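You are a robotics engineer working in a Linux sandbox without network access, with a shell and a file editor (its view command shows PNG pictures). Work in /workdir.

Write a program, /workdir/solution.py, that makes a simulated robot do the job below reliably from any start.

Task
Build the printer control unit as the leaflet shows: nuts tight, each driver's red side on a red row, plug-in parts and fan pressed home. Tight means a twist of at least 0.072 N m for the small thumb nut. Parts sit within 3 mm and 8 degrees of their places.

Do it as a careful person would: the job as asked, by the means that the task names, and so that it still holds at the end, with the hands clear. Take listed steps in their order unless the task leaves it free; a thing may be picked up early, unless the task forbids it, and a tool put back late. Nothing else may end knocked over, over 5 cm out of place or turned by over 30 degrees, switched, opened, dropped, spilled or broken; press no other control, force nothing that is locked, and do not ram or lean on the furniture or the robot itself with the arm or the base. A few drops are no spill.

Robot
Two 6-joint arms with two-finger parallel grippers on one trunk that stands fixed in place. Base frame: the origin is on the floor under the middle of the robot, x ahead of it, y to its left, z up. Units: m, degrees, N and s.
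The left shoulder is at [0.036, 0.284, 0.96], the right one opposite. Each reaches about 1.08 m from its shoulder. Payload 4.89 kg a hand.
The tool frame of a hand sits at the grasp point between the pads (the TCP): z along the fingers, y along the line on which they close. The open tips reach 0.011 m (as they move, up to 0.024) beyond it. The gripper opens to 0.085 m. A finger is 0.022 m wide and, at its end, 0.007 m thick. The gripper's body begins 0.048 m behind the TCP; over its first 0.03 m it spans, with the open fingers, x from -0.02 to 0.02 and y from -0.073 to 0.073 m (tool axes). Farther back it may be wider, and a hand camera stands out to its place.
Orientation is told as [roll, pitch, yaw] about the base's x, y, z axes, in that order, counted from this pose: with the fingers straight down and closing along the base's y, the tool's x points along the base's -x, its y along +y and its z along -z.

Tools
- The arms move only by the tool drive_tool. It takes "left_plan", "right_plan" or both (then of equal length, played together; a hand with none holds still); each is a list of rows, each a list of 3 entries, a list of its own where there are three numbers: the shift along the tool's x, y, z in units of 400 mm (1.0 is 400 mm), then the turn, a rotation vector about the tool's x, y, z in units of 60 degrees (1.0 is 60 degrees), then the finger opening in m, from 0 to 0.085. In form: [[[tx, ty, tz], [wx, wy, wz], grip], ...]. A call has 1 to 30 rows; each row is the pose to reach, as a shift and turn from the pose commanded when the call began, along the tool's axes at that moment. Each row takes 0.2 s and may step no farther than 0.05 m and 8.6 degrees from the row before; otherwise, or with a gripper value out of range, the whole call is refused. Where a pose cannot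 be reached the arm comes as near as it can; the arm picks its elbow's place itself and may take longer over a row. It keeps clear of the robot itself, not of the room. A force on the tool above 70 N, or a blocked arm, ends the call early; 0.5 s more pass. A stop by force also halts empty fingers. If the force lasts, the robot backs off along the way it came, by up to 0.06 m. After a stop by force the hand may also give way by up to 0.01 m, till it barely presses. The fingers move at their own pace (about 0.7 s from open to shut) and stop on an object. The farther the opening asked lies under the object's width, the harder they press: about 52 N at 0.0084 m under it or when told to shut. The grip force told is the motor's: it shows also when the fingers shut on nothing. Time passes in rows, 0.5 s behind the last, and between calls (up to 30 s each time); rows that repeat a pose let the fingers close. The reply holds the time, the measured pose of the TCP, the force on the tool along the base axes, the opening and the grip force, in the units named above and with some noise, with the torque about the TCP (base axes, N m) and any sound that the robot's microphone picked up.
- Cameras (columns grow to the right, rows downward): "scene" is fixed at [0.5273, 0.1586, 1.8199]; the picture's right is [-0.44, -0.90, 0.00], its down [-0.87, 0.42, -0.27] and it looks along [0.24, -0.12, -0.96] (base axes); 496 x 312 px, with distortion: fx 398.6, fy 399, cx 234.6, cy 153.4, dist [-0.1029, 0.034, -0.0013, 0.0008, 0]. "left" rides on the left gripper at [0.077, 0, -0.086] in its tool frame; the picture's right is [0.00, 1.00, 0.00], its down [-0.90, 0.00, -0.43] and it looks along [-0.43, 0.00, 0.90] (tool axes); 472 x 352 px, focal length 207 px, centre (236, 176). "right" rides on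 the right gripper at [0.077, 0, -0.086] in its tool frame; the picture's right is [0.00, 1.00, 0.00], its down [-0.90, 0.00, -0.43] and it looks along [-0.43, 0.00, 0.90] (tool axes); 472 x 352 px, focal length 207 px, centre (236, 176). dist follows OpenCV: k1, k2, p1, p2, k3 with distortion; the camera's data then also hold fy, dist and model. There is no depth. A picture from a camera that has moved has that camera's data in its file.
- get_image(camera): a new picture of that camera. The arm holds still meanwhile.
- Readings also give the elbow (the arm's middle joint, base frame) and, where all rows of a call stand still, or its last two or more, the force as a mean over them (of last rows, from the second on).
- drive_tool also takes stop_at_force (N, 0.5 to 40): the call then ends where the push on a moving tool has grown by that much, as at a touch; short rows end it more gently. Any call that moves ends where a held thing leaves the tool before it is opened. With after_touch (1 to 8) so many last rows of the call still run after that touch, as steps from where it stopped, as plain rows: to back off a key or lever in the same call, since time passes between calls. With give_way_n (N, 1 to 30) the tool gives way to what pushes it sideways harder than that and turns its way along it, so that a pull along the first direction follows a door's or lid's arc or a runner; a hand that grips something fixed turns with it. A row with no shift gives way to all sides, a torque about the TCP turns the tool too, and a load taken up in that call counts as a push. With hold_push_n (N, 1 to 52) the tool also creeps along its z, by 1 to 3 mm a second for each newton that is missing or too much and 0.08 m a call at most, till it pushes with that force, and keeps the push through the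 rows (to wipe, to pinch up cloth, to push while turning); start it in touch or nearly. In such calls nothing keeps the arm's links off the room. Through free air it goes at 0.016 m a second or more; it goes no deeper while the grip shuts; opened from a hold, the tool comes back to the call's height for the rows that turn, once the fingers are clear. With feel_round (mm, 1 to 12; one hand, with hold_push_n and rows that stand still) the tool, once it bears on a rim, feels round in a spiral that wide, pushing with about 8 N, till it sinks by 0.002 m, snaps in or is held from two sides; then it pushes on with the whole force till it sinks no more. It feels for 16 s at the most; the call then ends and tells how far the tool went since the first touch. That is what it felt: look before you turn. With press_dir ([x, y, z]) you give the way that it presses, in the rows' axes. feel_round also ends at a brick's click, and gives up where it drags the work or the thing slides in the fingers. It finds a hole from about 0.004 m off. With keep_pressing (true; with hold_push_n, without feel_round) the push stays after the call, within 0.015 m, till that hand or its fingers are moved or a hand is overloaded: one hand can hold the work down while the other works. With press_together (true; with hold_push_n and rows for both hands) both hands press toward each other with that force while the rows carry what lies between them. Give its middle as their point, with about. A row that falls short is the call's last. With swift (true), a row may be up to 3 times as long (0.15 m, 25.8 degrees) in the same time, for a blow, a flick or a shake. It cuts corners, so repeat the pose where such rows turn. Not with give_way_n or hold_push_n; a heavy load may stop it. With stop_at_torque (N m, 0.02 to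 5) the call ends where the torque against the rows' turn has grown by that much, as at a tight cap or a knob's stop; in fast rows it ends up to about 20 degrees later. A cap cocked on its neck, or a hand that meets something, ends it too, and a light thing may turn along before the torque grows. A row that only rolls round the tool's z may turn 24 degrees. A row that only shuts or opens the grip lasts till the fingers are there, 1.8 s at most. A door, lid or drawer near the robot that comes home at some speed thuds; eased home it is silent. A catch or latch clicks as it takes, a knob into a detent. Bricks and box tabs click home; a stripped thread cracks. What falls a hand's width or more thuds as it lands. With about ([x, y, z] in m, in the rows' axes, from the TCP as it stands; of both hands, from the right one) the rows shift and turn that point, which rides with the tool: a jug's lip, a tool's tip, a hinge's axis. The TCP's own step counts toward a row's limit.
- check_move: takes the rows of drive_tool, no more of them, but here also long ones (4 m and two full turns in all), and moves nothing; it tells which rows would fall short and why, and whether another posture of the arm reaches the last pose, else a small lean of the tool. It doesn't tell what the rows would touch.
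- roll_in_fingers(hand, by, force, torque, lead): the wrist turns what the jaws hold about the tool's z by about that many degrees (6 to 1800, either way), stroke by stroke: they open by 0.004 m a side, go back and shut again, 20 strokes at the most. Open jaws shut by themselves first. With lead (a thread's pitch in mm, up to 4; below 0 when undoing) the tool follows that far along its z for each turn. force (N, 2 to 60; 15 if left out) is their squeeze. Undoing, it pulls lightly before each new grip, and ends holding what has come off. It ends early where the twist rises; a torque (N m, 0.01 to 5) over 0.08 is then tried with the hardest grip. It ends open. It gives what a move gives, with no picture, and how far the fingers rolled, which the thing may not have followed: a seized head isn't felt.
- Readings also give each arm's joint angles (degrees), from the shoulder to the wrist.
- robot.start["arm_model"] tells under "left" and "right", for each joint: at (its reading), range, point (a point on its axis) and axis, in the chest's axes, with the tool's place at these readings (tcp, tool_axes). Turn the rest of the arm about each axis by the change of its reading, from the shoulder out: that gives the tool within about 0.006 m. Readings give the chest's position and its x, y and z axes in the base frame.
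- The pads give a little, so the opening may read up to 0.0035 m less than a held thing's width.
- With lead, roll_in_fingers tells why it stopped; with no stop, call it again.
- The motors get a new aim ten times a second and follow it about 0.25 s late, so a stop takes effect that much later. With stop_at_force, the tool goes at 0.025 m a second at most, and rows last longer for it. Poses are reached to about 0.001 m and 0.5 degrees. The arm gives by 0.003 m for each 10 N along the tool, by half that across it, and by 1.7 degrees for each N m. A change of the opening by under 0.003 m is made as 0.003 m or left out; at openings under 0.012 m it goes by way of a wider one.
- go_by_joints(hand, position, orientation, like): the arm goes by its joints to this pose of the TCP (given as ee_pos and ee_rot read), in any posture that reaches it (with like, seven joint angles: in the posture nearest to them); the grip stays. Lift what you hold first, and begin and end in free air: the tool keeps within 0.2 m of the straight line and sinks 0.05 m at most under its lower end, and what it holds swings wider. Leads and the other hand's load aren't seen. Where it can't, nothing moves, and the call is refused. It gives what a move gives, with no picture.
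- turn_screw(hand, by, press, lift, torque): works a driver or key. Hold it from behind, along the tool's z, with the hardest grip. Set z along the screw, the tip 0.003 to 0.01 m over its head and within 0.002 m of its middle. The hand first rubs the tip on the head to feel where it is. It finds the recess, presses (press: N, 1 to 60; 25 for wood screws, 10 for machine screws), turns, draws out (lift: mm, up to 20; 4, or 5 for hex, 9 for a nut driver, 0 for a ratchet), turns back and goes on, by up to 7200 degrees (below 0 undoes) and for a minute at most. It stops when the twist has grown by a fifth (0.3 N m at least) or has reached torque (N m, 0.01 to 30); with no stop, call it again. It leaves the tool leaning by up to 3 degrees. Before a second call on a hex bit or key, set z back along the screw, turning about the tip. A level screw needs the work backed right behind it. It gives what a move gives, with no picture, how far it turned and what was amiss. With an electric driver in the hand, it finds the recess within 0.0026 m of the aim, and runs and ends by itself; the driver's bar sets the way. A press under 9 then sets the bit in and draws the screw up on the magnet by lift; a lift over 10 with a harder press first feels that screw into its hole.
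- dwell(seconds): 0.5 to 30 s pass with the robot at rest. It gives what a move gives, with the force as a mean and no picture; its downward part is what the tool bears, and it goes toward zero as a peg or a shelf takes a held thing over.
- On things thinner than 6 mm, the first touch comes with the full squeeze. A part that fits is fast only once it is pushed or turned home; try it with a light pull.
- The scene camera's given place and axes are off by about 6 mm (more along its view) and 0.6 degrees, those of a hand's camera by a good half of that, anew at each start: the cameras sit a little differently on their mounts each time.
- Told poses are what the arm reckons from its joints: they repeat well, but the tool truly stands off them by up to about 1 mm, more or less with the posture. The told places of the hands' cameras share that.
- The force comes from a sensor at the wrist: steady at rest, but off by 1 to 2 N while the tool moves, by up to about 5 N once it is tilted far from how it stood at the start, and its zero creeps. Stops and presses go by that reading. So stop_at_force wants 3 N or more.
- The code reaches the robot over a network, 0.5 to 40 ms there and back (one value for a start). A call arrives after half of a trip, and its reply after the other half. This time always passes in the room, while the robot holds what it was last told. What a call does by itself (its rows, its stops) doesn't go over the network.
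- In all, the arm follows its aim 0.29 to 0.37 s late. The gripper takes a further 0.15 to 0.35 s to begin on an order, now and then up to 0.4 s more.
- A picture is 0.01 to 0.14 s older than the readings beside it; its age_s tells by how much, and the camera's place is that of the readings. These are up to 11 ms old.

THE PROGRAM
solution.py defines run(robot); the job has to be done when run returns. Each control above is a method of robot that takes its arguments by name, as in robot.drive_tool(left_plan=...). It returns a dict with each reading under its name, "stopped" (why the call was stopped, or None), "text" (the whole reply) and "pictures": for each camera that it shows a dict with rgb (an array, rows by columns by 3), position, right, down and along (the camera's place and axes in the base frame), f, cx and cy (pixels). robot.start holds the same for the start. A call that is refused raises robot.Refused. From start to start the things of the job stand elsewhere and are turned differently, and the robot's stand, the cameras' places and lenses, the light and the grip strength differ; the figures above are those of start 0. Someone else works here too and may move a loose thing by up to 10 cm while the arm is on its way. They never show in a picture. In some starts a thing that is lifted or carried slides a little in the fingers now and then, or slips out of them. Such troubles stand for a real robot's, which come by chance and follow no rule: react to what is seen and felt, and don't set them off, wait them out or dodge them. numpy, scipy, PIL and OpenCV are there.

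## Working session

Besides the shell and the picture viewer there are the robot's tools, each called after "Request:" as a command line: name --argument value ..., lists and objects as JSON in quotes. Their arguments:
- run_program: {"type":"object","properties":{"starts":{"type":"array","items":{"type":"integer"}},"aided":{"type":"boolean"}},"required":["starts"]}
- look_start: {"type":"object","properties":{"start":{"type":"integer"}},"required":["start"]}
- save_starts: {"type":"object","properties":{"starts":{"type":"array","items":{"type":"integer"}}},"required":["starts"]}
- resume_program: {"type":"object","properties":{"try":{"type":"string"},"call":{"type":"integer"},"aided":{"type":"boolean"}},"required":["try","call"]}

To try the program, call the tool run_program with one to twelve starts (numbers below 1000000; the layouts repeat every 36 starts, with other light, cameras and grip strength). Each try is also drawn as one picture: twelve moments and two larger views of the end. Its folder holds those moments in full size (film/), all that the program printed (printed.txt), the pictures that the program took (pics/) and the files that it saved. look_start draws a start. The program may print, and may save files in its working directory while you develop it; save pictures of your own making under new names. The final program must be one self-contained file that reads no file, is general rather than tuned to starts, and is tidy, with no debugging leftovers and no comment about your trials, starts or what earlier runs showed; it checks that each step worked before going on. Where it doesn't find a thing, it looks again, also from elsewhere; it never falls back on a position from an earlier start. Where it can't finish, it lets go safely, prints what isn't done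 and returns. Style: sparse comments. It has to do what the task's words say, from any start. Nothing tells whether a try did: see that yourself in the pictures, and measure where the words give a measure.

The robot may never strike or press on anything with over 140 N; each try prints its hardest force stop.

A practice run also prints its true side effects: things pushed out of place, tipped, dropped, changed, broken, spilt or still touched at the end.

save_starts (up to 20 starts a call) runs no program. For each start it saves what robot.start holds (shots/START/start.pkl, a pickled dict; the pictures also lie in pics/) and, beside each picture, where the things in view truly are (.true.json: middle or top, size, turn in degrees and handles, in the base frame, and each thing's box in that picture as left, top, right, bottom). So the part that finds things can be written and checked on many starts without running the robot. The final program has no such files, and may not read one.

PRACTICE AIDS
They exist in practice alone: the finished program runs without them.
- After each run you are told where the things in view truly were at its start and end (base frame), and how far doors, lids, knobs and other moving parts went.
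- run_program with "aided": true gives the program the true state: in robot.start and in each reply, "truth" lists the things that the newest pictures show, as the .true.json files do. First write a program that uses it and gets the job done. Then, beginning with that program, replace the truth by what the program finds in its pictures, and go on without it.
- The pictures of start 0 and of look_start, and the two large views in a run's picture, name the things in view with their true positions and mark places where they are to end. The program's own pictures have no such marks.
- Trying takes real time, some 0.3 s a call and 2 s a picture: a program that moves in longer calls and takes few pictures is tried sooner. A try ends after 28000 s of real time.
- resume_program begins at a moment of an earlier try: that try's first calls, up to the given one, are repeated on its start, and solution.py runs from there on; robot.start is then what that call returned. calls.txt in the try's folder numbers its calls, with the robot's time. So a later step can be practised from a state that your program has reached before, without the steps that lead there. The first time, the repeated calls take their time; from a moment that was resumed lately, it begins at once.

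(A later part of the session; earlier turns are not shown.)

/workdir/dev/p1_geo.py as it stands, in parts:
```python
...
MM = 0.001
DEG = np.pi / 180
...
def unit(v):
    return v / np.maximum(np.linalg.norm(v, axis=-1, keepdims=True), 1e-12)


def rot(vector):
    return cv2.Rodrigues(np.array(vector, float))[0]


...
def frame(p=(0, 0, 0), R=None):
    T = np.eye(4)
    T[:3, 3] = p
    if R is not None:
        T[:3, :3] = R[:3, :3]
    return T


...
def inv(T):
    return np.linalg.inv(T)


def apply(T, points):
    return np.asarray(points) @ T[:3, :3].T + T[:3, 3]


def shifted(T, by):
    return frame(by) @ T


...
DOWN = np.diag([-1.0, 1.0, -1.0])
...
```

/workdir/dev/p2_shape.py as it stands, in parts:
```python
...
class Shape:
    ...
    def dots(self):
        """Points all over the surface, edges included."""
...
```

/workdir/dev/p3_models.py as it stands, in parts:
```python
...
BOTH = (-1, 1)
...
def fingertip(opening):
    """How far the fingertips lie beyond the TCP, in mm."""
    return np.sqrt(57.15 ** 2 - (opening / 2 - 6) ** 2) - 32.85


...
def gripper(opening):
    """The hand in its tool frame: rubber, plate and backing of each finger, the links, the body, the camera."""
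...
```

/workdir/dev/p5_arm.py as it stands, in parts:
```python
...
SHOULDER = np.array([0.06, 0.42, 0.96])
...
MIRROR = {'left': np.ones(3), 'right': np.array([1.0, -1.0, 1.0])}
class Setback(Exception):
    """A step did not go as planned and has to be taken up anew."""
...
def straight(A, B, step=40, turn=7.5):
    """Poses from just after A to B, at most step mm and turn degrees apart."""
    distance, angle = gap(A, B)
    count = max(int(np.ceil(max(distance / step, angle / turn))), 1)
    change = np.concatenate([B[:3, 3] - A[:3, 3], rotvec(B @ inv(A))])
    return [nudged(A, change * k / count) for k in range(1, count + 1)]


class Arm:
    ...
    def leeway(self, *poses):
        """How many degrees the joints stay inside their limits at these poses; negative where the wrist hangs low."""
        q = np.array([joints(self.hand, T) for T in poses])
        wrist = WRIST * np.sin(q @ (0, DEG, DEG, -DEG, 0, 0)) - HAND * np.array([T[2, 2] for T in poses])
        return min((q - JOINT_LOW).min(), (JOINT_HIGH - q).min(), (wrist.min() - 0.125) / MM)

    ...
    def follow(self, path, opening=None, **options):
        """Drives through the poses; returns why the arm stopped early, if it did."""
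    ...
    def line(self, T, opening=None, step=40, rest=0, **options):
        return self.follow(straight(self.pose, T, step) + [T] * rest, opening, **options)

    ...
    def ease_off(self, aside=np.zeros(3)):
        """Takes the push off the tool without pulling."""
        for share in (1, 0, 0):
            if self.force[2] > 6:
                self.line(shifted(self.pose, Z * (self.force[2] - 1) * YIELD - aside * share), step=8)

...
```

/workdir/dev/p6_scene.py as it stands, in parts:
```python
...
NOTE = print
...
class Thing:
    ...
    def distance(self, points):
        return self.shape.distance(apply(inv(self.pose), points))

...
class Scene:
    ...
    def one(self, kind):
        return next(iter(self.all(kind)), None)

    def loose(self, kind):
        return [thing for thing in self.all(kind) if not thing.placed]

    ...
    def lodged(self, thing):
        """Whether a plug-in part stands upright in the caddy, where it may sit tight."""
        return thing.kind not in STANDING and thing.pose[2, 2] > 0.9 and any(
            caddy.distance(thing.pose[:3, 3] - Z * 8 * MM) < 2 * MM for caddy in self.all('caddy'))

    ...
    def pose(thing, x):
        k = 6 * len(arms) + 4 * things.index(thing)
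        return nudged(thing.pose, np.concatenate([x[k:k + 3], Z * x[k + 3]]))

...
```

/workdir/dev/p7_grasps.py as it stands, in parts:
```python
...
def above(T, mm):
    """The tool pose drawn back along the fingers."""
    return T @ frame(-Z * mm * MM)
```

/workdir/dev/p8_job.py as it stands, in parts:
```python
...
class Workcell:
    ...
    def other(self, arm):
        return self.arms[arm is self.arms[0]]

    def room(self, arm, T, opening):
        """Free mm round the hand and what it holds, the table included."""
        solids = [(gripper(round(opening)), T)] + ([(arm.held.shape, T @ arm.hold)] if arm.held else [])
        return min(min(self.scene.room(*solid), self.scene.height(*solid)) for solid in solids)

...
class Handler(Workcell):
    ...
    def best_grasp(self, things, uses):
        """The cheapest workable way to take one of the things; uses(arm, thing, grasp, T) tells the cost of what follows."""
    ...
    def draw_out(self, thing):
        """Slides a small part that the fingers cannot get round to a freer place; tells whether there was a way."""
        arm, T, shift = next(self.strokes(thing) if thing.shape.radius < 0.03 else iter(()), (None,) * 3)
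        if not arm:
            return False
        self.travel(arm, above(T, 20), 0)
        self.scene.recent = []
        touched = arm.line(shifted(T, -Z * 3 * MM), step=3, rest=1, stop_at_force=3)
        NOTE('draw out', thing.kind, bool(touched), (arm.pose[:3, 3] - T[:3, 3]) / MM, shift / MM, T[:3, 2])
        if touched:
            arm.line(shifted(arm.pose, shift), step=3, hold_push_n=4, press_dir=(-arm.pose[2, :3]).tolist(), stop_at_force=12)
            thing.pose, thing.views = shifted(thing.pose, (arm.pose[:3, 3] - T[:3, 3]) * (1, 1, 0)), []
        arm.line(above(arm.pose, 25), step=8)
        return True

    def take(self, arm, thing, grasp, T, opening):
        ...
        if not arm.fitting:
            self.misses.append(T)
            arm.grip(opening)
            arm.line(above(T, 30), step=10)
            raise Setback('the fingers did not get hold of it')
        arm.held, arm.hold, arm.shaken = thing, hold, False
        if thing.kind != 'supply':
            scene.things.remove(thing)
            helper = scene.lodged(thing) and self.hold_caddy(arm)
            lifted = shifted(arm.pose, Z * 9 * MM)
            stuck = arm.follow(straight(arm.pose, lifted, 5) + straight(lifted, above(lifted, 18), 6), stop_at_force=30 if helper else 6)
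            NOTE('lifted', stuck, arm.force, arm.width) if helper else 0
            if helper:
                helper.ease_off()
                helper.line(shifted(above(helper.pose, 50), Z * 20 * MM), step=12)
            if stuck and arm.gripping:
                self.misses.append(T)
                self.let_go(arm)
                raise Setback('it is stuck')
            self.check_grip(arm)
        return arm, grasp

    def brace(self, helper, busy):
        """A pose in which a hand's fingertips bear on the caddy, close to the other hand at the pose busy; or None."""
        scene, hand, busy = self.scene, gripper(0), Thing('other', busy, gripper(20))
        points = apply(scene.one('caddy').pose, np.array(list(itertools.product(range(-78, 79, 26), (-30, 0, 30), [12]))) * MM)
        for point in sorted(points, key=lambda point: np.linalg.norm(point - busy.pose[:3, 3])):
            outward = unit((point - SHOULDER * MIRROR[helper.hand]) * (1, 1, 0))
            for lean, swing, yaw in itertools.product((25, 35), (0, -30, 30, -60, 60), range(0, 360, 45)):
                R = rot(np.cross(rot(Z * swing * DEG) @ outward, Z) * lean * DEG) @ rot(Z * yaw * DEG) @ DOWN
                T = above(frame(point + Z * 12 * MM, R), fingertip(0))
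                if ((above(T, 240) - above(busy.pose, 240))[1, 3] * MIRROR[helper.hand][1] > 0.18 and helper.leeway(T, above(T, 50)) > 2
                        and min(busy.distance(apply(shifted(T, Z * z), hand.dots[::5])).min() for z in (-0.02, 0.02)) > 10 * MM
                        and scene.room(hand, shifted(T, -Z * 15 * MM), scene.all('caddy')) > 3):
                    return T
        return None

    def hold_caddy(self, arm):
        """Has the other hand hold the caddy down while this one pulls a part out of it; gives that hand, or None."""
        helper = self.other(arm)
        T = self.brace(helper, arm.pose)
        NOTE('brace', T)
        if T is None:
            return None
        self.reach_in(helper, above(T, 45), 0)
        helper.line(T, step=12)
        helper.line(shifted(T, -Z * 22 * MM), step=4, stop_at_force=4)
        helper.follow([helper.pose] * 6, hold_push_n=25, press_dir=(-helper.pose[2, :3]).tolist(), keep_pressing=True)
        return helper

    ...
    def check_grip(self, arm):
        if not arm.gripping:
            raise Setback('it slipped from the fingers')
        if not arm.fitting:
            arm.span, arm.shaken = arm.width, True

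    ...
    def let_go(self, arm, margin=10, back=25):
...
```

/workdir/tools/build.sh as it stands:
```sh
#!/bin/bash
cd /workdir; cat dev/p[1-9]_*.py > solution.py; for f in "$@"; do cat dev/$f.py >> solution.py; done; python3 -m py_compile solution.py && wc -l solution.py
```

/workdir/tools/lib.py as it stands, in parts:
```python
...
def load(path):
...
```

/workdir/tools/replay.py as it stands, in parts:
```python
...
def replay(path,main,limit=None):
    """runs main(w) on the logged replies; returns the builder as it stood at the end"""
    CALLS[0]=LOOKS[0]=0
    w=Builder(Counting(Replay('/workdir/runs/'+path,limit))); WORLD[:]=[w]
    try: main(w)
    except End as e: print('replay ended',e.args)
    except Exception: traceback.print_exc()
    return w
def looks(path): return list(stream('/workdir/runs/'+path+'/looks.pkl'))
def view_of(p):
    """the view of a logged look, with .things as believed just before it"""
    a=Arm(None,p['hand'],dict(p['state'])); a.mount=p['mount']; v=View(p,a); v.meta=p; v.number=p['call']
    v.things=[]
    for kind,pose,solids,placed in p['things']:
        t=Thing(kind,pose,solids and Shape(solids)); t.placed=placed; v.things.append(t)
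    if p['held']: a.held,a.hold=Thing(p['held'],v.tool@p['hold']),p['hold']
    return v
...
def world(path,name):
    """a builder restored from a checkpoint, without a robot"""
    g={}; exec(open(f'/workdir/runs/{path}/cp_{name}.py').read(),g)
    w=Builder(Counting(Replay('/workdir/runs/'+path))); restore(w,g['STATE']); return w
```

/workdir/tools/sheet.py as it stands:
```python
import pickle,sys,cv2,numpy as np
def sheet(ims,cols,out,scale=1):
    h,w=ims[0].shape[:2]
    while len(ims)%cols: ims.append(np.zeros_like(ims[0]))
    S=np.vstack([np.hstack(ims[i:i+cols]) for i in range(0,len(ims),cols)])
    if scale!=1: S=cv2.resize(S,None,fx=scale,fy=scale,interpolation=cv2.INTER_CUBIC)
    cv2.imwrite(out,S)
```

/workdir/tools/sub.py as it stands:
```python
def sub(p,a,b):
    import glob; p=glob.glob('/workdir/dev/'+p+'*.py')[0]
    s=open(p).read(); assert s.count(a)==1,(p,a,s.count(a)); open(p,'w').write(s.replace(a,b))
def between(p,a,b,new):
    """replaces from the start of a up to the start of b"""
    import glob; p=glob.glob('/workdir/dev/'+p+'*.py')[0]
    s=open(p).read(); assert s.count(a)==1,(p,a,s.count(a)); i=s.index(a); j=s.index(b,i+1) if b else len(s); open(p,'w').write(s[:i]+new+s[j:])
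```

```bash
cd /workdir && ls runs/021_start18/pics | head -20; cat tools/replay.py; grep -n -i "caddy\|fuse" shots/18/pics/000_scene.true.json | head; python3 - <<'E'
import json,glob
for f in sorted(glob.glob('/workdir/shots/18/pics/*.true.json'))[:1]:
    d=json.load(open(f))
    for t in (d if isinstance(d,list) else d.get('things',d)):
        s=json.dumps(t)
        if 'caddy' in s or 'fuse' in s: print(s[:400])
E
```

```text
000_left.json
000_left.png
000_right.json
000_right.png
000_scene.json
000_scene.png
002_left.json
002_left.png
004_left.json
004_left.png
007_left.json
007_left.png
009_left.json
009_left.png
011_left.json
011_left.png
014_left.json
014_left.png
018_right.json
018_right.png
exec(open('/workdir/tools/lib.py').read())
exec(compile(open('/workdir/dev/debug.py').read(),'/workdir/dev/debug.py','exec'),globals())
def replay(path,main,limit=None):
    """runs main(w) on the logged replies; returns the builder as it stood at the end"""
    CALLS[0]=LOOKS[0]=0
    w=Builder(Counting(Replay('/workdir/runs/'+path,limit))); WORLD[:]=[w]
    try: main(w)
    except End as e: print('replay ended',e.args)
    except Exception: traceback.print_exc()
    return w
def looks(path): return list(stream('/workdir/runs/'+path+'/looks.pkl'))
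def view_of(p):
    """the view of a logged look, with .things as believed just before it"""
    a=Arm(None,p['hand'],dict(p['state'])); a.mount=p['mount']; v=View(p,a); v.meta=p; v.number=p['call']
    v.things=[]
    for kind,pose,solids,placed in p['things']:
        t=Thing(kind,pose,solids and Shape(solids)); t.placed=placed; v.things.append(t)
    if p['held']: a.held,a.hold=Thing(p['held'],v.tool@p['hold']),p['hold']
    return v
def whole(v,s=1):
    a=overlay(v,[t.solid for t in v.things if t.shape.edges.size]+([v.arm.held.solid] if v.arm.held else []),c=(236,176),half=(236,176),s=s,gain=1.1,found=False)
    cv2.putText(a,f"{v.meta['call']} {v.arm.hand}",(5,20),0,0.6,(0,255,255),2); return a
def label(a,t): cv2.putText(a,str(t),(5,20),0,0.6,(0,255,255),2); return a
def world(path,name):
    """a builder restored from a checkpoint, without a robot"""
    g={}; exec(open(f'/workdir/runs/{path}/cp_{name}.py').read(),g)
    w=Builder(Counting(Replay('/workdir/runs/'+path))); restore(w,g['STATE']); return w
1:{"time_s": 0.0, "things": [{"name": "power supply", "centre": [0.743, -0.055, 0.758], "size": [0.215, 0.115, 0.056], "yaw": -106.0, "tilt": 0, "foot_top_z": [0.73, 0.786], "box": [232, 157, 327, 201]}, {"name": "printer mainboard", "centre": [0.893, -0.343, 0.747], "size": [0.18, 0.056, 0.01], "yaw": -97.0, "tilt": 0, "foot_top_z": [0.742, 0.752], "box": [261, 143, 306, 156]}, {"name": "nylon standoff", "centre": [0.942, 0.162, 0.736], "size": [0.013, 0.013, 0.012], "yaw": -53.0, "tilt": 0, "foot_top_z": [0.73, 0.742], "box": [158, 189, 164, 195]}, {"name": "nylon standoff", "centre": [0.75, 0.285, 0.736], "size": [0.013, 0.013, 0.012], "yaw": 100.0, "tilt": 0, "foot_top_z": [0.73, 0.742], "box": [181, 228, 188, 236]}, {"name": "nylon standoff", "centre": [0.89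, -0.006, 0.736], "size": [0.013, 0.013, 0.012], "yaw": 86.0, "tilt": 0, "foot_top_z": [0.73, 0.742], "box": [220, 175, 224, 180]}, {"name": "nylon standoff", "centre": [0.725, 0.246, 0.736], "size": [0.013, 0.013, 0.012], "yaw": -172.0, "tilt": 0, "foot_top_z": [0.73, 0.742], "box": [205, 224, 213, 232]}, {"name": "small thumb nut", "centre": [0.934, -0.073, 0.736], "size": [0.016, 0.016, 0.012], "yaw": -65.0, "tilt": 0, "foot_top_z": [0.73, 0.742], "box": [221, 166, 227, 171]}, {"name": "small thumb nut", "centre": [0.953, -0.117, 0.736], "size": [0.016, 0.016, 0.012], "yaw": 126.0, "tilt": 0, "foot_top_z": [0.73, 0.742], "box": [225, 161, 231, 166]}, {"name": "small thumb nut", "centre": [0.914, -0.115, 0.736], "size": [0.016, 0.016, 0.012], "yaw": -150.0, "tilt": 0, "foot_top_z": [0.73, 0.742], "box": [235, 163, 242, 169]}, {"name": "small thumb nut", "centre": [0.731, -0.43, 0.736], "size": [0.016, 0.016, 0.012], "yaw": 32.0, "tilt": 0, "foot_top_z": [0.73, 0.742]}, {"name": "stepper driver", "centre": [0.751, 0.129, 0.737], "size": [0.015, 0.02, 0.022], "yaw": -34.0, "tilt": 104, "foot_top_z": [0.727, 0.747], "box": [229, 201, 239, 210]}, {"name": "stepper driver", "centre": [0.763, 0.229, 0.737], "size": [0.015, 0.02, 0.022], "yaw": -129.0, "tilt": 104, "foot_top_z": [0.727, 0.747], "box": [192, 214, 205, 225]}, {"name": "stepper driver", "centre": [0.719, 0.177, 0.737], "size": [0.015, 0.02, 0.022], "yaw": 152.0, "tilt": 104, "foot_top_z": [0.727, 0.747], "box": [226, 210, 238, 222]}, {"name": "stepper driver", "centre": [0.718, 0.357, 0.737], "size": [0.015, 0.02, 0.022], "yaw": -162.0, "tilt": 104, "foot_top_z": [0.727, 0.747], "box": [161, 244, 177, 259]}, {"name": "red fuse", "centre": [0.846, 0.156, 0.747], "size": [0.005, 0.019, 0.019], "yaw": 2.0, "tilt":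 0, "foot_top_z": [0.738, 0.757], "box": [189, 190, 197, 198]}, {"name": "blue fuse", "centre": [0.956, 0.014, 0.732], "size": [0.005, 0.019, 0.019], "yaw": -53.0, "tilt": 87, "foot_top_z": [0.729, 0.736], "box": [194, 175, 201, 178]}]}
{"name": "red fuse", "centre": [0.846, 0.156, 0.747], "size": [0.005, 0.019, 0.019], "yaw": 2.0, "tilt": 0, "foot_top_z": [0.738, 0.757]}
{"name": "blue fuse", "centre": [0.956, 0.014, 0.732], "size": [0.005, 0.019, 0.019], "yaw": -53.0, "tilt": 87, "foot_top_z": [0.729, 0.736]}
```

```bash
cd /workdir && python3 - <<'E'
exec(open('tools/replay.py').read())
L=looks('021_start18')
sel=[p for p in L if p['call'] in (28,47)]
ims=[]
for p in sel:
    v=view_of(p); ims.append(cv2.resize(np.ascontiguousarray(p['rgb']),None,fx=1.5,fy=1.5,interpolation=cv2.INTER_CUBIC)); 
    for t in v.things:
        if t.kind in('caddy','red fuse'): print(t.kind,t.pose[:3,3],np.degrees(np.arctan2(t.pose[1,0],t.pose[0,0])))
c=[t for t in view_of(sel[0]).things if t.kind=='caddy'][0]; f=[t for t in view_of(sel[0]).things if t.kind=='red fuse'][0]
print(inv(c.pose)@f.pose)
cv2.imwrite('v/a.png',np.hstack(ims)[...,::-1])
E
```

```text
caddy [0.866  0.1997 0.7321] -90.07450871726634
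red fuse [0.8467 0.156  0.7454] 2.3636913000057582
caddy [0.866  0.1997 0.7321] -90.07450871726634
red fuse [0.8823 0.0493 0.7522] -179.49403763177517
[[-0.0425 -0.9969  0.0657  0.0437]
 [ 0.9985 -0.0447 -0.032  -0.0192]
 [ 0.0348  0.0643  0.9973  0.0134]
 [ 0.      0.      0.      1.    ]]
```

View /workdir/v/a.png

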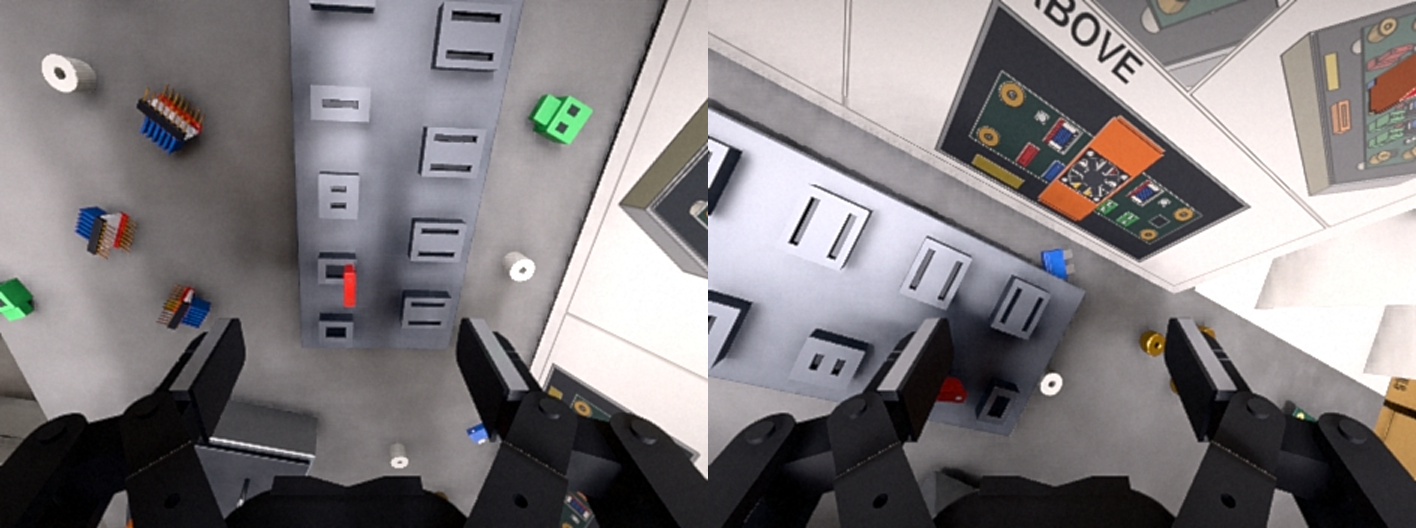

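```bash
cd /workdir && cat tools/sub.py; grep -h "draw out" runs/021_start1/notes.txt runs/021_start12/notes.txt; python3 - <<'E'
exec(open('tools/sub.py').read())
between('p8','    def brace(self','    def hold_caddy','''    def brace(self, helper, busy):
        """A pose in which a hand's fingertips hold the caddy down against a pull at the tool pose busy; or None."""
        scene, caddy, hand, busy = self.scene, self.scene.one('caddy'), gripper(0), Thing('other', busy, gripper(20))
        points = np.array(list(itertools.product(range(-65, 66, 13), range(-30, 31, 15), [24]))) * MM
        half, pull = caddy.shape.half[0, :2], apply(inv(caddy.pose), busy.pose[:3, 3])[:2]
        leverage = np.min([(half + side * points[:, :2]) / np.maximum(half + side * pull, MM) for side in BOTH], (0, 2))
        for point in apply(caddy.pose, points[np.argsort(-leverage)[:np.sum(leverage > 0.5)]]):
            outward = unit((point - SHOULDER * MIRROR[helper.hand]) * (1, 1, 0))
            for lean, swing, yaw in itertools.product((15, 25, 35), (0, -30, 30, -60, 60, -90, 90, -120, 120), range(0, 360, 45)):
                R = rot(np.cross(rot(Z * swing * DEG) @ outward, Z) * lean * DEG) @ rot(Z * yaw * DEG) @ DOWN
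                T = above(frame(point, R), fingertip(0))
                if ((above(T, 240) - above(busy.pose, 240))[1, 3] * MIRROR[helper.hand][1] > 0.18 and helper.leeway(T, above(T, 50)) > 2
                        and min(busy.distance(apply(shifted(T, Z * z), hand.dots[::5])).min() for z in (-0.02, 0.02)) > 10 * MM
                        and scene.room(hand, shifted(T, -Z * 15 * MM), [caddy]) > 3):
                    return T
        return None

''')
sub('p8','hold_push_n=25, press_dir=(-helper','hold_push_n=50, press_dir=(-helper')
sub('p8','''            stuck = arm.follow(straight(arm.pose, lifted, 5) + straight(lifted, above(lifted, 18), 6), stop_at_force=30 if helper else 6)
            NOTE('lifted', stuck, arm.force, arm.width) if helper else 0
            if helper:
                helper.ease_off()
                helper.line(shifted(above(helper.pose, 50), Z * 20 * MM), step=12)
            if stuck and arm.gripping:
                self.misses.append(T)
                self.let_go(arm)
                raise Setback('it is stuck')
            self.check_grip(arm)
        return arm, grasp
''','''            self.lift(arm, helper)
        return arm, grasp

    def lift(self, arm, helper):
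        """Lifts what has just been gripped, with the helper on the caddy if there is one; leaves it if it sits fast."""
        start = arm.pose
        raised = shifted(start, Z * (30 if helper else 9) * MM)
        stuck = arm.follow(straight(start, raised, 5) + straight(raised, above(raised, 18), 6), stop_at_force=40 if helper else 6)
        NOTE('lifted', stuck, arm.force, arm.width) if helper else 0
        stuck = (stuck or np.linalg.norm(arm.force) > 7) and arm.gripping
        if stuck:
            self.misses.append(start)
            arm.line(start, step=5)
            self.let_go(arm)
        if helper:
            helper.ease_off()
            helper.line(shifted(above(helper.pose, 50), Z * 20 * MM), step=12)
        if stuck:
            raise Setback('it is stuck')
        self.check_grip(arm)
''')
sub('p8','''            helper = scene.lodged(thing) and self.hold_caddy(arm)
            lifted = shifted(arm.pose, Z * 9 * MM)
            self.lift(arm, helper)
''','''            self.lift(arm, scene.lodged(thing) and self.hold_caddy(arm))
''')
sub('p8',"        if touched:\n            arm.line(shifted(arm.pose, shift)","        if touched and arm.pose[2, 3] < T[2, 3] + 2.5 * MM:\n            arm.line(shifted(arm.pose, shift)")
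E
tools/build.sh debug g7; cat tools/lib.py; python3 - <<'E'
exec(open('/workdir/tools/replay.py').read())
import time
w=world('021_start18','placed')
sc=w.scene; f=sc.loose('red fuse')
t=time.time(); plan=w.best_grasp(f,lambda *a:0); print(time.time()-t)
arm,thing,grasp,T,op=plan; print(arm.hand,grasp.use,grasp.width,T,op)
B=w.brace(w.other(arm),T); print(B); print(B is not None and apply(inv(sc.one('caddy').pose),above(B,-fingertip(0))[:3,3]))
E
```

```text
def sub(p,a,b):
    import glob; p=glob.glob('/workdir/dev/'+p+'*.py')[0]
    s=open(p).read(); assert s.count(a)==1,(p,a,s.count(a)); open(p,'w').write(s.replace(a,b))
def between(p,a,b,new):
    """replaces from the start of a up to the start of b"""
    import glob; p=glob.glob('/workdir/dev/'+p+'*.py')[0]
    s=open(p).read(); assert s.count(a)==1,(p,a,s.count(a)); i=s.index(a); j=s.index(b,i+1) if b else len(s); open(p,'w').write(s[:i]+new+s[j:])
[30] draw out red fuse True [-0.1423 -0.1026  2.3238] [-30.  -0.  -0.] [ 0.2079  0.     -0.9781]
[31] draw out blue fuse True [ 0.185  -0.1058 -0.1068] [ -0. -80.  -0.] [ 0.  0. -1.]
2325 solution.py
import sys,pickle,glob,time
sys.path.insert(0,'/workdir/tools')
from sheet import sheet
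for _f in sorted(glob.glob('/workdir/dev/p[1-9]_*.py')): exec(compile(open(_f).read(),_f,'exec'),globals())
np.set_printoptions(precision=4,suppress=True,linewidth=200)
def load(path):
    L=pickle.load(open(path,'rb')); rd={}; rd.update(L[0]['state']); arms={h:Arm(None,h,rd) for h in HANDS}; views=[]; truth=[]
    for p in L:
        rd.update(p['state']); v=View(p,arms[p['hand']]); v.meta=p; views.append(v)
        if 'mount' in p: arms[p['hand']].mount=p['mount']
        tr=p.get('truth') or []
        for t in tr['things'] if isinstance(tr,dict) else tr:
            if not any(u['name']==t['name'] and u['centre']==t['centre'] for u in truth): truth.append(t)
    return arms,views,truth
def overlay(view,things,c=None,half=60,s=4,gain=1.3,found=True,flip=True):
    """things: (shape, pose in base)"""
    things=[(sh,inv(view.pose)@T) for sh,T in things]
    if c is None: c=view.pixels(apply(things[0][1],things[0][0].centre))
    hx,hy=(half,half) if np.isscalar(half) else half
    o=np.round(c).astype(int)-(hx,hy); o=np.clip(o,-300,450)
    a=cv2.copyMakeBorder(np.clip(view.rgb,0,255),500,500,500,500,0)[o[1]+500:o[1]+500+2*hy,o[0]+500:o[0]+500+2*hx,::-1]
    a=(255*(a/255.)**(1/gain)).astype(np.uint8)
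    a=np.ascontiguousarray(cv2.resize(a,None,fx=s,fy=s,interpolation=cv2.INTER_CUBIC))
    for i,(sh,T) in enumerate(things):
        P,uv,n,w,cl=find_edges(view,sh,T,things[:i]+things[i+1:],2)
        if not len(P): continue
        for q,r,k in zip(view.pixels(apply(T,P)),uv,cl):
            cv2.circle(a,tuple(np.round(((q-o+0.5)*s-0.5)*16).astype(int)),14,(255,0,255),-1,cv2.LINE_AA,4)
            if found and k>0.3: cv2.circle(a,tuple(np.round(((r-o+0.5)*s-0.5)*16).astype(int)),10,(255,255,0),-1,cv2.LINE_AA,4)
    return np.ascontiguousarray(a[::-1,::-1]) if flip else a
def signmap(v):
    col=np.array([(0,0,255),(255,80,0),(0,255,0),(0,255,255),(0,120,255),(255,255,255),(90,0,90)],np.float32)
    a=np.einsum('khw,kc->hwc',v.signs[:7]/255,col)+(1-v.free)[...,None]*60
    return np.ascontiguousarray(np.clip(a,0,255).astype(np.uint8)[::-1,::-1])
def raw(v): return np.ascontiguousarray(np.clip(v.rgb,0,255).astype(np.uint8)[::-1,::-1,::-1])

NAMES={'power supply':'supply','printer mainboard':'board','nylon standoff':'standoff','small thumb nut':'nut','stepper driver':'driver','red fuse':'red fuse','blue fuse':'blue fuse','yellow relay':'relay','green terminal plug':'plug','orange fan bridge':'fan','grey parts caddy':'caddy'}
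def truth_of(v):
    tr=v.meta.get('truth') or []
    return tr['things'] if isinstance(tr,dict) else tr
def grid(ims,cols):
    while len(ims)%cols: ims.append(np.zeros_like(ims[0]))
    cv2.imwrite('/workdir/v/a.png',np.vstack([np.hstack(ims[i:i+cols]) for i in range(0,len(ims),cols)]))
def offline(path):
    arms,views,truth=load(path); w=Workcell.__new__(Workcell); w.arms=list(arms.values()); w.scene=Scene(); w.sweep=lambda:views[:12]
    for a in w.arms: a.mount=CAMERA
    w.survey(); return w,views,truth
def truth_in(views):
    out=[]
    for v in views:
        for t in truth_of(v):
            if not any(u['name']==t['name'] and u['centre']==t['centre'] for u in out): out.append(t)
    return out
def tilt(T): return np.degrees(np.arccos(np.clip(T[2,2],-1,1)))
def desc(t): return f"{t.kind}@{t.centre.round(3)} tilt {tilt(t.pose):.0f}"+(f" m{t.merit:.0f} s{t.share:.2f} q{t.quality:.2f} n{len(t.views)}" if hasattr(t,'merit') else '')
def last(): return sorted(glob.glob('/workdir/runs/*'))[-1]
def inhand(v,half=45,s=4,hold=None,**k):
    return overlay(v,[(SHAPES[v.meta['held']],v.tool@(v.meta['hold'] if hold is None else hold))],half=half,s=s,**k)
5.898846387863159
right move 19.2 [[-0.9138 -0.0434  0.4038  0.8402]
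 [-0.0135  0.997   0.0766  0.154 ]
 [-0.4059  0.0646 -0.9116  0.7716]
 [ 0.      0.      0.      1.    ]] 33
[[ 0.6631  0.7314 -0.1595  0.8698]
 [ 0.555  -0.6233 -0.5509  0.1999]
 [-0.5024  0.2768 -0.8192  0.7757]
 [ 0.      0.      0.      1.    ]]
[0.013 0.    0.024]
```

```bash
cd /workdir && sed -i 's/arm.pose\[2, 3\] < T\[2, 3\] + 2.5 \* MM/arm.pose[2, 3] < T[2, 3] + 3 * MM/' dev/p8_job.py && tools/build.sh debug g5
```

```text
2324 solution.py
```

Request:
run_program --starts '[18,23,4,30]' --aided true

```text
start 18: the program ran to its end; ended at 2243 s after 683 calls; force stops 0; side effects: none; picture: runs/022_start18/film.png
truly, at the start (base frame, m): power supply middle [0.743, -0.055, 0.758], turned -106.0 degrees; printer mainboard middle [0.893, -0.343, 0.747], turned -97.0 degrees; nylon standoff middle [0.942, 0.162, 0.736], turned -53.0 degrees; nylon standoff middle [0.75, 0.285, 0.736], turned 100.0 degrees; nylon standoff middle [0.89, -0.006, 0.736], turned 86.0 degrees; nylon standoff middle [0.725, 0.246, 0.736], turned -172.0 degrees; small thumb nut middle [0.934, -0.073, 0.736], turned -65.0 degrees; small thumb nut middle [0.953, -0.117, 0.736], turned 126.0 degrees; small thumb nut middle [0.914, -0.115, 0.736], turned -150.0 degrees; small thumb nut middle [0.731, -0.43, 0.736], turned 32.0 degrees; stepper driver middle [0.751, 0.129, 0.737], turned -34.0 degrees; stepper driver middle [0.763, 0.229, 0.737], turned -129.0 degrees; stepper driver middle [0.719, 0.177, 0.737], turned 152.0 degrees; stepper driver middle [0.718, 0.357, 0.737], turned -162.0 degrees; red fuse middle [0.846, 0.156, 0.747], turned 2.0 degrees; blue fuse middle [0.956, 0.014, 0.732], turned -53.0 degrees
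truly, at the end (base frame, m): power supply middle [0.743, -0.055, 0.758], turned -106.0 degrees; printer mainboard middle [0.743, -0.055, 0.783], turned -106.0 degrees; nylon standoff middle [0.703, -0.126, 0.772], turned -76.0 degrees; nylon standoff middle [0.74, -0.136, 0.772], turned 72.0 degrees; small thumb nut middle [0.703, -0.126, 0.785], turned -97.0 degrees; small thumb nut middle [0.74, -0.136, 0.785], turned 137.0 degrees; small thumb nut middle [0.782, 0.016, 0.785], turned -137.0 degrees; small thumb nut middle [0.745, 0.026, 0.785], turned -1.0 degrees; stepper driver middle [0.767, -0.022, 0.793], turned -106.0 degrees; stepper driver middle [0.746, -0.097, 0.793], turned -105.0 degrees; stepper driver middle [0.76, -0.047, 0.793], turned -105.0 degrees; stepper driver middle [0.753, -0.072, 0.793], turned -106.0 degrees; red fuse middle [0.742, 0.111, 0.753], turned 74.0 degrees; blue fuse middle [0.973, -0.005, 0.732], turned -81.0 degrees; yellow relay middle [0.913, 0.353, 0.737], turned -57.0 degrees; green terminal plug middle [0.939, 0.239, 0.736], turned 158.0 degrees
not done 13 red fuse the fingers did not get hold of it
12 setbacks; done 13

start 23: the program ran to its end; ended at 3157 s after 1165 calls; force stops 0; side effects: none; picture: runs/022_start23/film.png
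truly, at the start (base frame, m): power supply middle [0.79, -0.226, 0.758], turned 94.0 degrees; printer mainboard middle [0.924, -0.403, 0.747], turned -98.0 degrees; nylon standoff middle [0.65, -0.351, 0.736], turned 29.0 degrees; nylon standoff middle [0.881, -0.179, 0.736], turned -174.0 degrees; nylon standoff middle [0.705, -0.054, 0.736], turned -151.0 degrees; nylon standoff middle [0.896, -0.233, 0.736], turned 143.0 degrees; small thumb nut middle [0.673, -0.421, 0.736], turned -8.0 degrees; small thumb nut middle [0.684, -0.55, 0.736], turned -2.0 degrees; small thumb nut middle [0.662, -0.212, 0.736], turned 92.0 degrees; small thumb nut middle [0.894, -0.543, 0.736], turned -176.0 degrees; stepper driver middle [0.805, 0.203, 0.737], turned -101.0 degrees; stepper driver middle [0.926, 0.167, 0.737], turned -178.0 degrees; stepper driver middle [0.754, 0.196, 0.737], turned -78.0 degrees; stepper driver middle [0.777, 0.079, 0.737], turned 141.0 degrees; blue fuse middle [0.732, 0.006, 0.732], turned -170.0 degrees; yellow relay middle [0.694, 0.125, 0.737], turned 172.0 degrees
truly, at the end (base frame, m): power supply middle [0.751, -0.148, 0.758], turned 90.0 degrees; printer mainboard middle [0.751, -0.147, 0.783], turned 90.0 degrees; nylon standoff middle [0.732, -0.226, 0.772], turned -68.0 degrees; small thumb nut middle [0.732, -0.069, 0.785], turned 49.0 degrees; small thumb nut middle [0.732, -0.227, 0.785], turned 3.0 degrees; small thumb nut middle [0.77, -0.069, 0.785], turned 112.0 degrees; small thumb nut middle [0.77, -0.227, 0.785], turned -175.0 degrees; stepper driver middle [0.737, -0.16, 0.793], turned 91.0 degrees; stepper driver middle [0.737, -0.186, 0.793], turned 91.0 degrees; stepper driver middle [0.736, -0.134, 0.794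], turned 90.0 degrees; red fuse middle [0.868, -0.199, 0.732], turned -90.0 degrees; blue fuse middle [0.766, -0.174, 0.791], turned 90.0 degrees; yellow relay middle [0.768, -0.147, 0.795], turned 90.0 degrees; green terminal plug middle [0.768, -0.096, 0.791], turned -90.0 degrees; orange fan bridge middle [0.751, -0.148, 0.796], turned -90.0 degrees; grey parts caddy middle [0.865, 0.05, 0.737], turned -90.0 degrees
not done 13 red fuse it does not keep still in the fingers
11 setbacks; done 18

start 4: the program ran to its end; ended at 2048 s after 778 calls; force stops 1, the hardest at 81 N; side effects: none; picture: runs/022_start4/film.png
truly, at the start (base frame, m): power supply middle [0.86, -0.1, 0.758], turned -90.0 degrees; printer mainboard middle [0.772, -0.339, 0.747], turned -123.0 degrees; nylon standoff middle [0.768, -0.048, 0.736], turned 80.0 degrees; nylon standoff middle [0.679, 0.005, 0.736], turned -43.0 degrees; nylon standoff middle [0.939, 0.274, 0.736], turned 25.0 degrees; small thumb nut middle [0.695, -0.166, 0.736], turned -27.0 degrees; small thumb nut middle [0.653, -0.298, 0.736], turned -99.0 degrees; small thumb nut middle [0.735, -0.097, 0.736], turned 89.0 degrees; small thumb nut middle [0.932, -0.309, 0.736], turned -159.0 degrees; stepper driver middle [0.801, 0.287, 0.737], turned -40.0 degrees; stepper driver middle [0.727, 0.129, 0.737], turned -70.0 degrees; stepper driver middle [0.765, -0.154, 0.737], turned 95.0 degrees; stepper driver middle [0.74, -0.007, 0.737], turned 99.0 degrees; red fuse middle [0.925, 0.183, 0.732], turned 176.0 degrees; blue fuse middle [0.703, 0.049, 0.732], turned 178.0 degrees; yellow relay middle [0.912, 0.112, 0.742], turned -55.0 degrees
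truly, at the end (base frame, m): power supply middle [0.786, -0.088, 0.758], turned -91.0 degrees; printer mainboard middle [0.787, -0.088, 0.783], turned -91.0 degrees; nylon standoff middle [0.767, -0.166, 0.772], turned -3.0 degrees; small thumb nut middle [0.768, -0.009, 0.786], turned -87.0 degrees; small thumb nut middle [0.805, -0.167, 0.785], turned -124.0 degrees; small thumb nut middle [0.767, -0.166, 0.786], turned -97.0 degrees; small thumb nut middle [0.806, -0.009, 0.785], turned -140.0 degrees; stepper driver middle [0.802, -0.075, 0.793], turned -91.0 degrees; stepper driver middle [0.801, -0.101, 0.793], turned -90.0 degrees; stepper driver middle [0.801, -0.127, 0.793], turned -91.0 degrees; blue fuse middle [0.772, -0.061, 0.791], turned 89.0 degrees; yellow relay middle [0.77, -0.088, 0.795], turned 89.0 degrees; green terminal plug middle [0.77, -0.115, 0.792], turned 89.0 degrees; green terminal plug middle [0.77, -0.139, 0.792], turned -91.0 degrees; orange fan bridge middle [0.786, -0.088, 0.796], turned -91.0 degrees; board rest middle [0.772, -0.339, 0.736], turned -123.0 degrees
3 setbacks; done 19

start 30: the program ran to its end; ended at 2201 s after 892 calls; force stops 0; side effects: none; picture: runs/022_start30/film.png
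truly, at the start (base frame, m): power supply middle [0.86, -0.05, 0.758], turned -90.0 degrees; printer mainboard middle [0.877, -0.286, 0.747], turned -85.0 degrees; nylon standoff middle [0.687, -0.016, 0.736], turned -146.0 degrees; nylon standoff middle [0.766, -0.136, 0.736], turned -39.0 degrees; nylon standoff middle [0.702, -0.081, 0.736], turned -66.0 degrees; nylon standoff middle [0.811, 0.332, 0.736], turned 58.0 degrees; small thumb nut middle [0.688, -0.198, 0.736], turned 30.0 degrees; small thumb nut middle [0.939, -0.211, 0.736], turned 152.0 degrees; small thumb nut middle [0.748, -0.178, 0.736], turned -29.0 degrees; small thumb nut middle [0.95, -0.131, 0.736], turned 66.0 degrees; stepper driver middle [0.856, 0.346, 0.737], turned -31.0 degrees; stepper driver middle [0.919, 0.091, 0.737], turned -18.0 degrees; stepper driver middle [0.708, 0.028, 0.737], turned -102.0 degrees; stepper driver middle [0.649, 0.131, 0.737], turned 147.0 degrees; red fuse middle [0.751, 0.213, 0.732], turned 70.0 degrees; blue fuse middle [0.905, 0.209, 0.734], turned -2.0 degrees
truly, at the end (base frame, m): power supply middle [0.8, -0.042, 0.758], turned -93.0 degrees; printer mainboard middle [0.8, -0.042, 0.783], turned -92.0 degrees; nylon standoff middle [0.777, -0.12, 0.772], turned -135.0 degrees; nylon standoff middle [0.816, -0.121, 0.772], turned -42.0 degrees; small thumb nut middle [0.823, 0.036, 0.785], turned 24.0 degrees; small thumb nut middle [0.777, -0.12, 0.785], turned -168.0 degrees; small thumb nut middle [0.785, 0.038, 0.785], turned -86.0 degrees; small thumb nut middle [0.815, -0.121, 0.785], turned 108.0 degrees; stepper driver middle [0.815, -0.056, 0.793], turned -92.0 degrees; stepper driver middle [0.813, -0.082, 0.793], turned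 -92.0 degrees; stepper driver middle [0.816, -0.03, 0.793], turned -92.0 degrees; stepper driver middle [0.817, -0.004, 0.793], turned -92.0 degrees; red fuse middle [0.788, 0.008, 0.791], turned 87.0 degrees; blue fuse middle [0.787, -0.015, 0.791], turned -92.0 degrees; green terminal plug middle [0.783, -0.068, 0.791], turned 88.0 degrees; green terminal plug middle [0.781, -0.092, 0.791], turned -93.0 degrees
6 setbacks; done 19
```

```bash
cd /workdir; for s in 4 30; do echo "#### $s"; grep -n "SETBACK\|=== slot\|lost\|gone\|FLIP\|held fast" runs/022_start$s/notes.txt | cut -d: -f2- | cut -c1-130 | tr '\n' ';' | sed 's/=== slot //g'; echo; done; cat runs/022_start4/printed.txt | tail -30 | cut -c1-300
```

```text
#### 4
[87] 0 standoff;[95] SETBACK standoff Setback('the fingers did not get hold of it') take;[111] 1 standoff;[128] 2 standoff;[146] 3 standoff;[162] 4 board;[176] 5 nut;[202] 6 nut;[228] 7 nut;[255] 8 nut;[281] 9 driver;[324] 10 driver;[369] 11 driver;[408] 12 driver;[448] 13 red fuse;[458] SETBACK red fuse Setback('the fingers did not get hold of it') take;[518] SETBACK red fuse Setback('it does not go in') insert;[563] 14 blue fuse;[601] 15 plug;[639] 16 plug;[680] 17 relay;[733] 18 fan;
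#### 30
[62] 0 standoff;[77] 1 standoff;[94] 2 standoff;[111] 3 standoff;[127] 4 board;[144] 5 nut;[170] 6 nut;[196] 7 nut;[237] 8 nut;[283] 9 driver;[320] 10 driver;[363] 11 driver;[407] 12 driver;[460] 13 red fuse;[471] SETBACK red fuse Setback('it has slid too far into the fingers to be passed on') hand_over;[488] SETBACK red fuse Setback('it has slid too far into the fingers to be passed on') hand_over;[535] 14 blue fuse;[559] SETBACK blue fuse Setback('it has slid too far into the fingers to be passed on') hand_over;[592] SETBACK blue fuse Setback('it does not keep still in the fingers') aim;[646] SETBACK blue fuse Setback('it does not go in') insert;[677] SETBACK blue fuse Setback('it does not keep still in the fingers') aim;[726] 15 plug;[768] 16 plug;[812] 17 relay;[853] 18 fan;
3 setbacks; done 19
```

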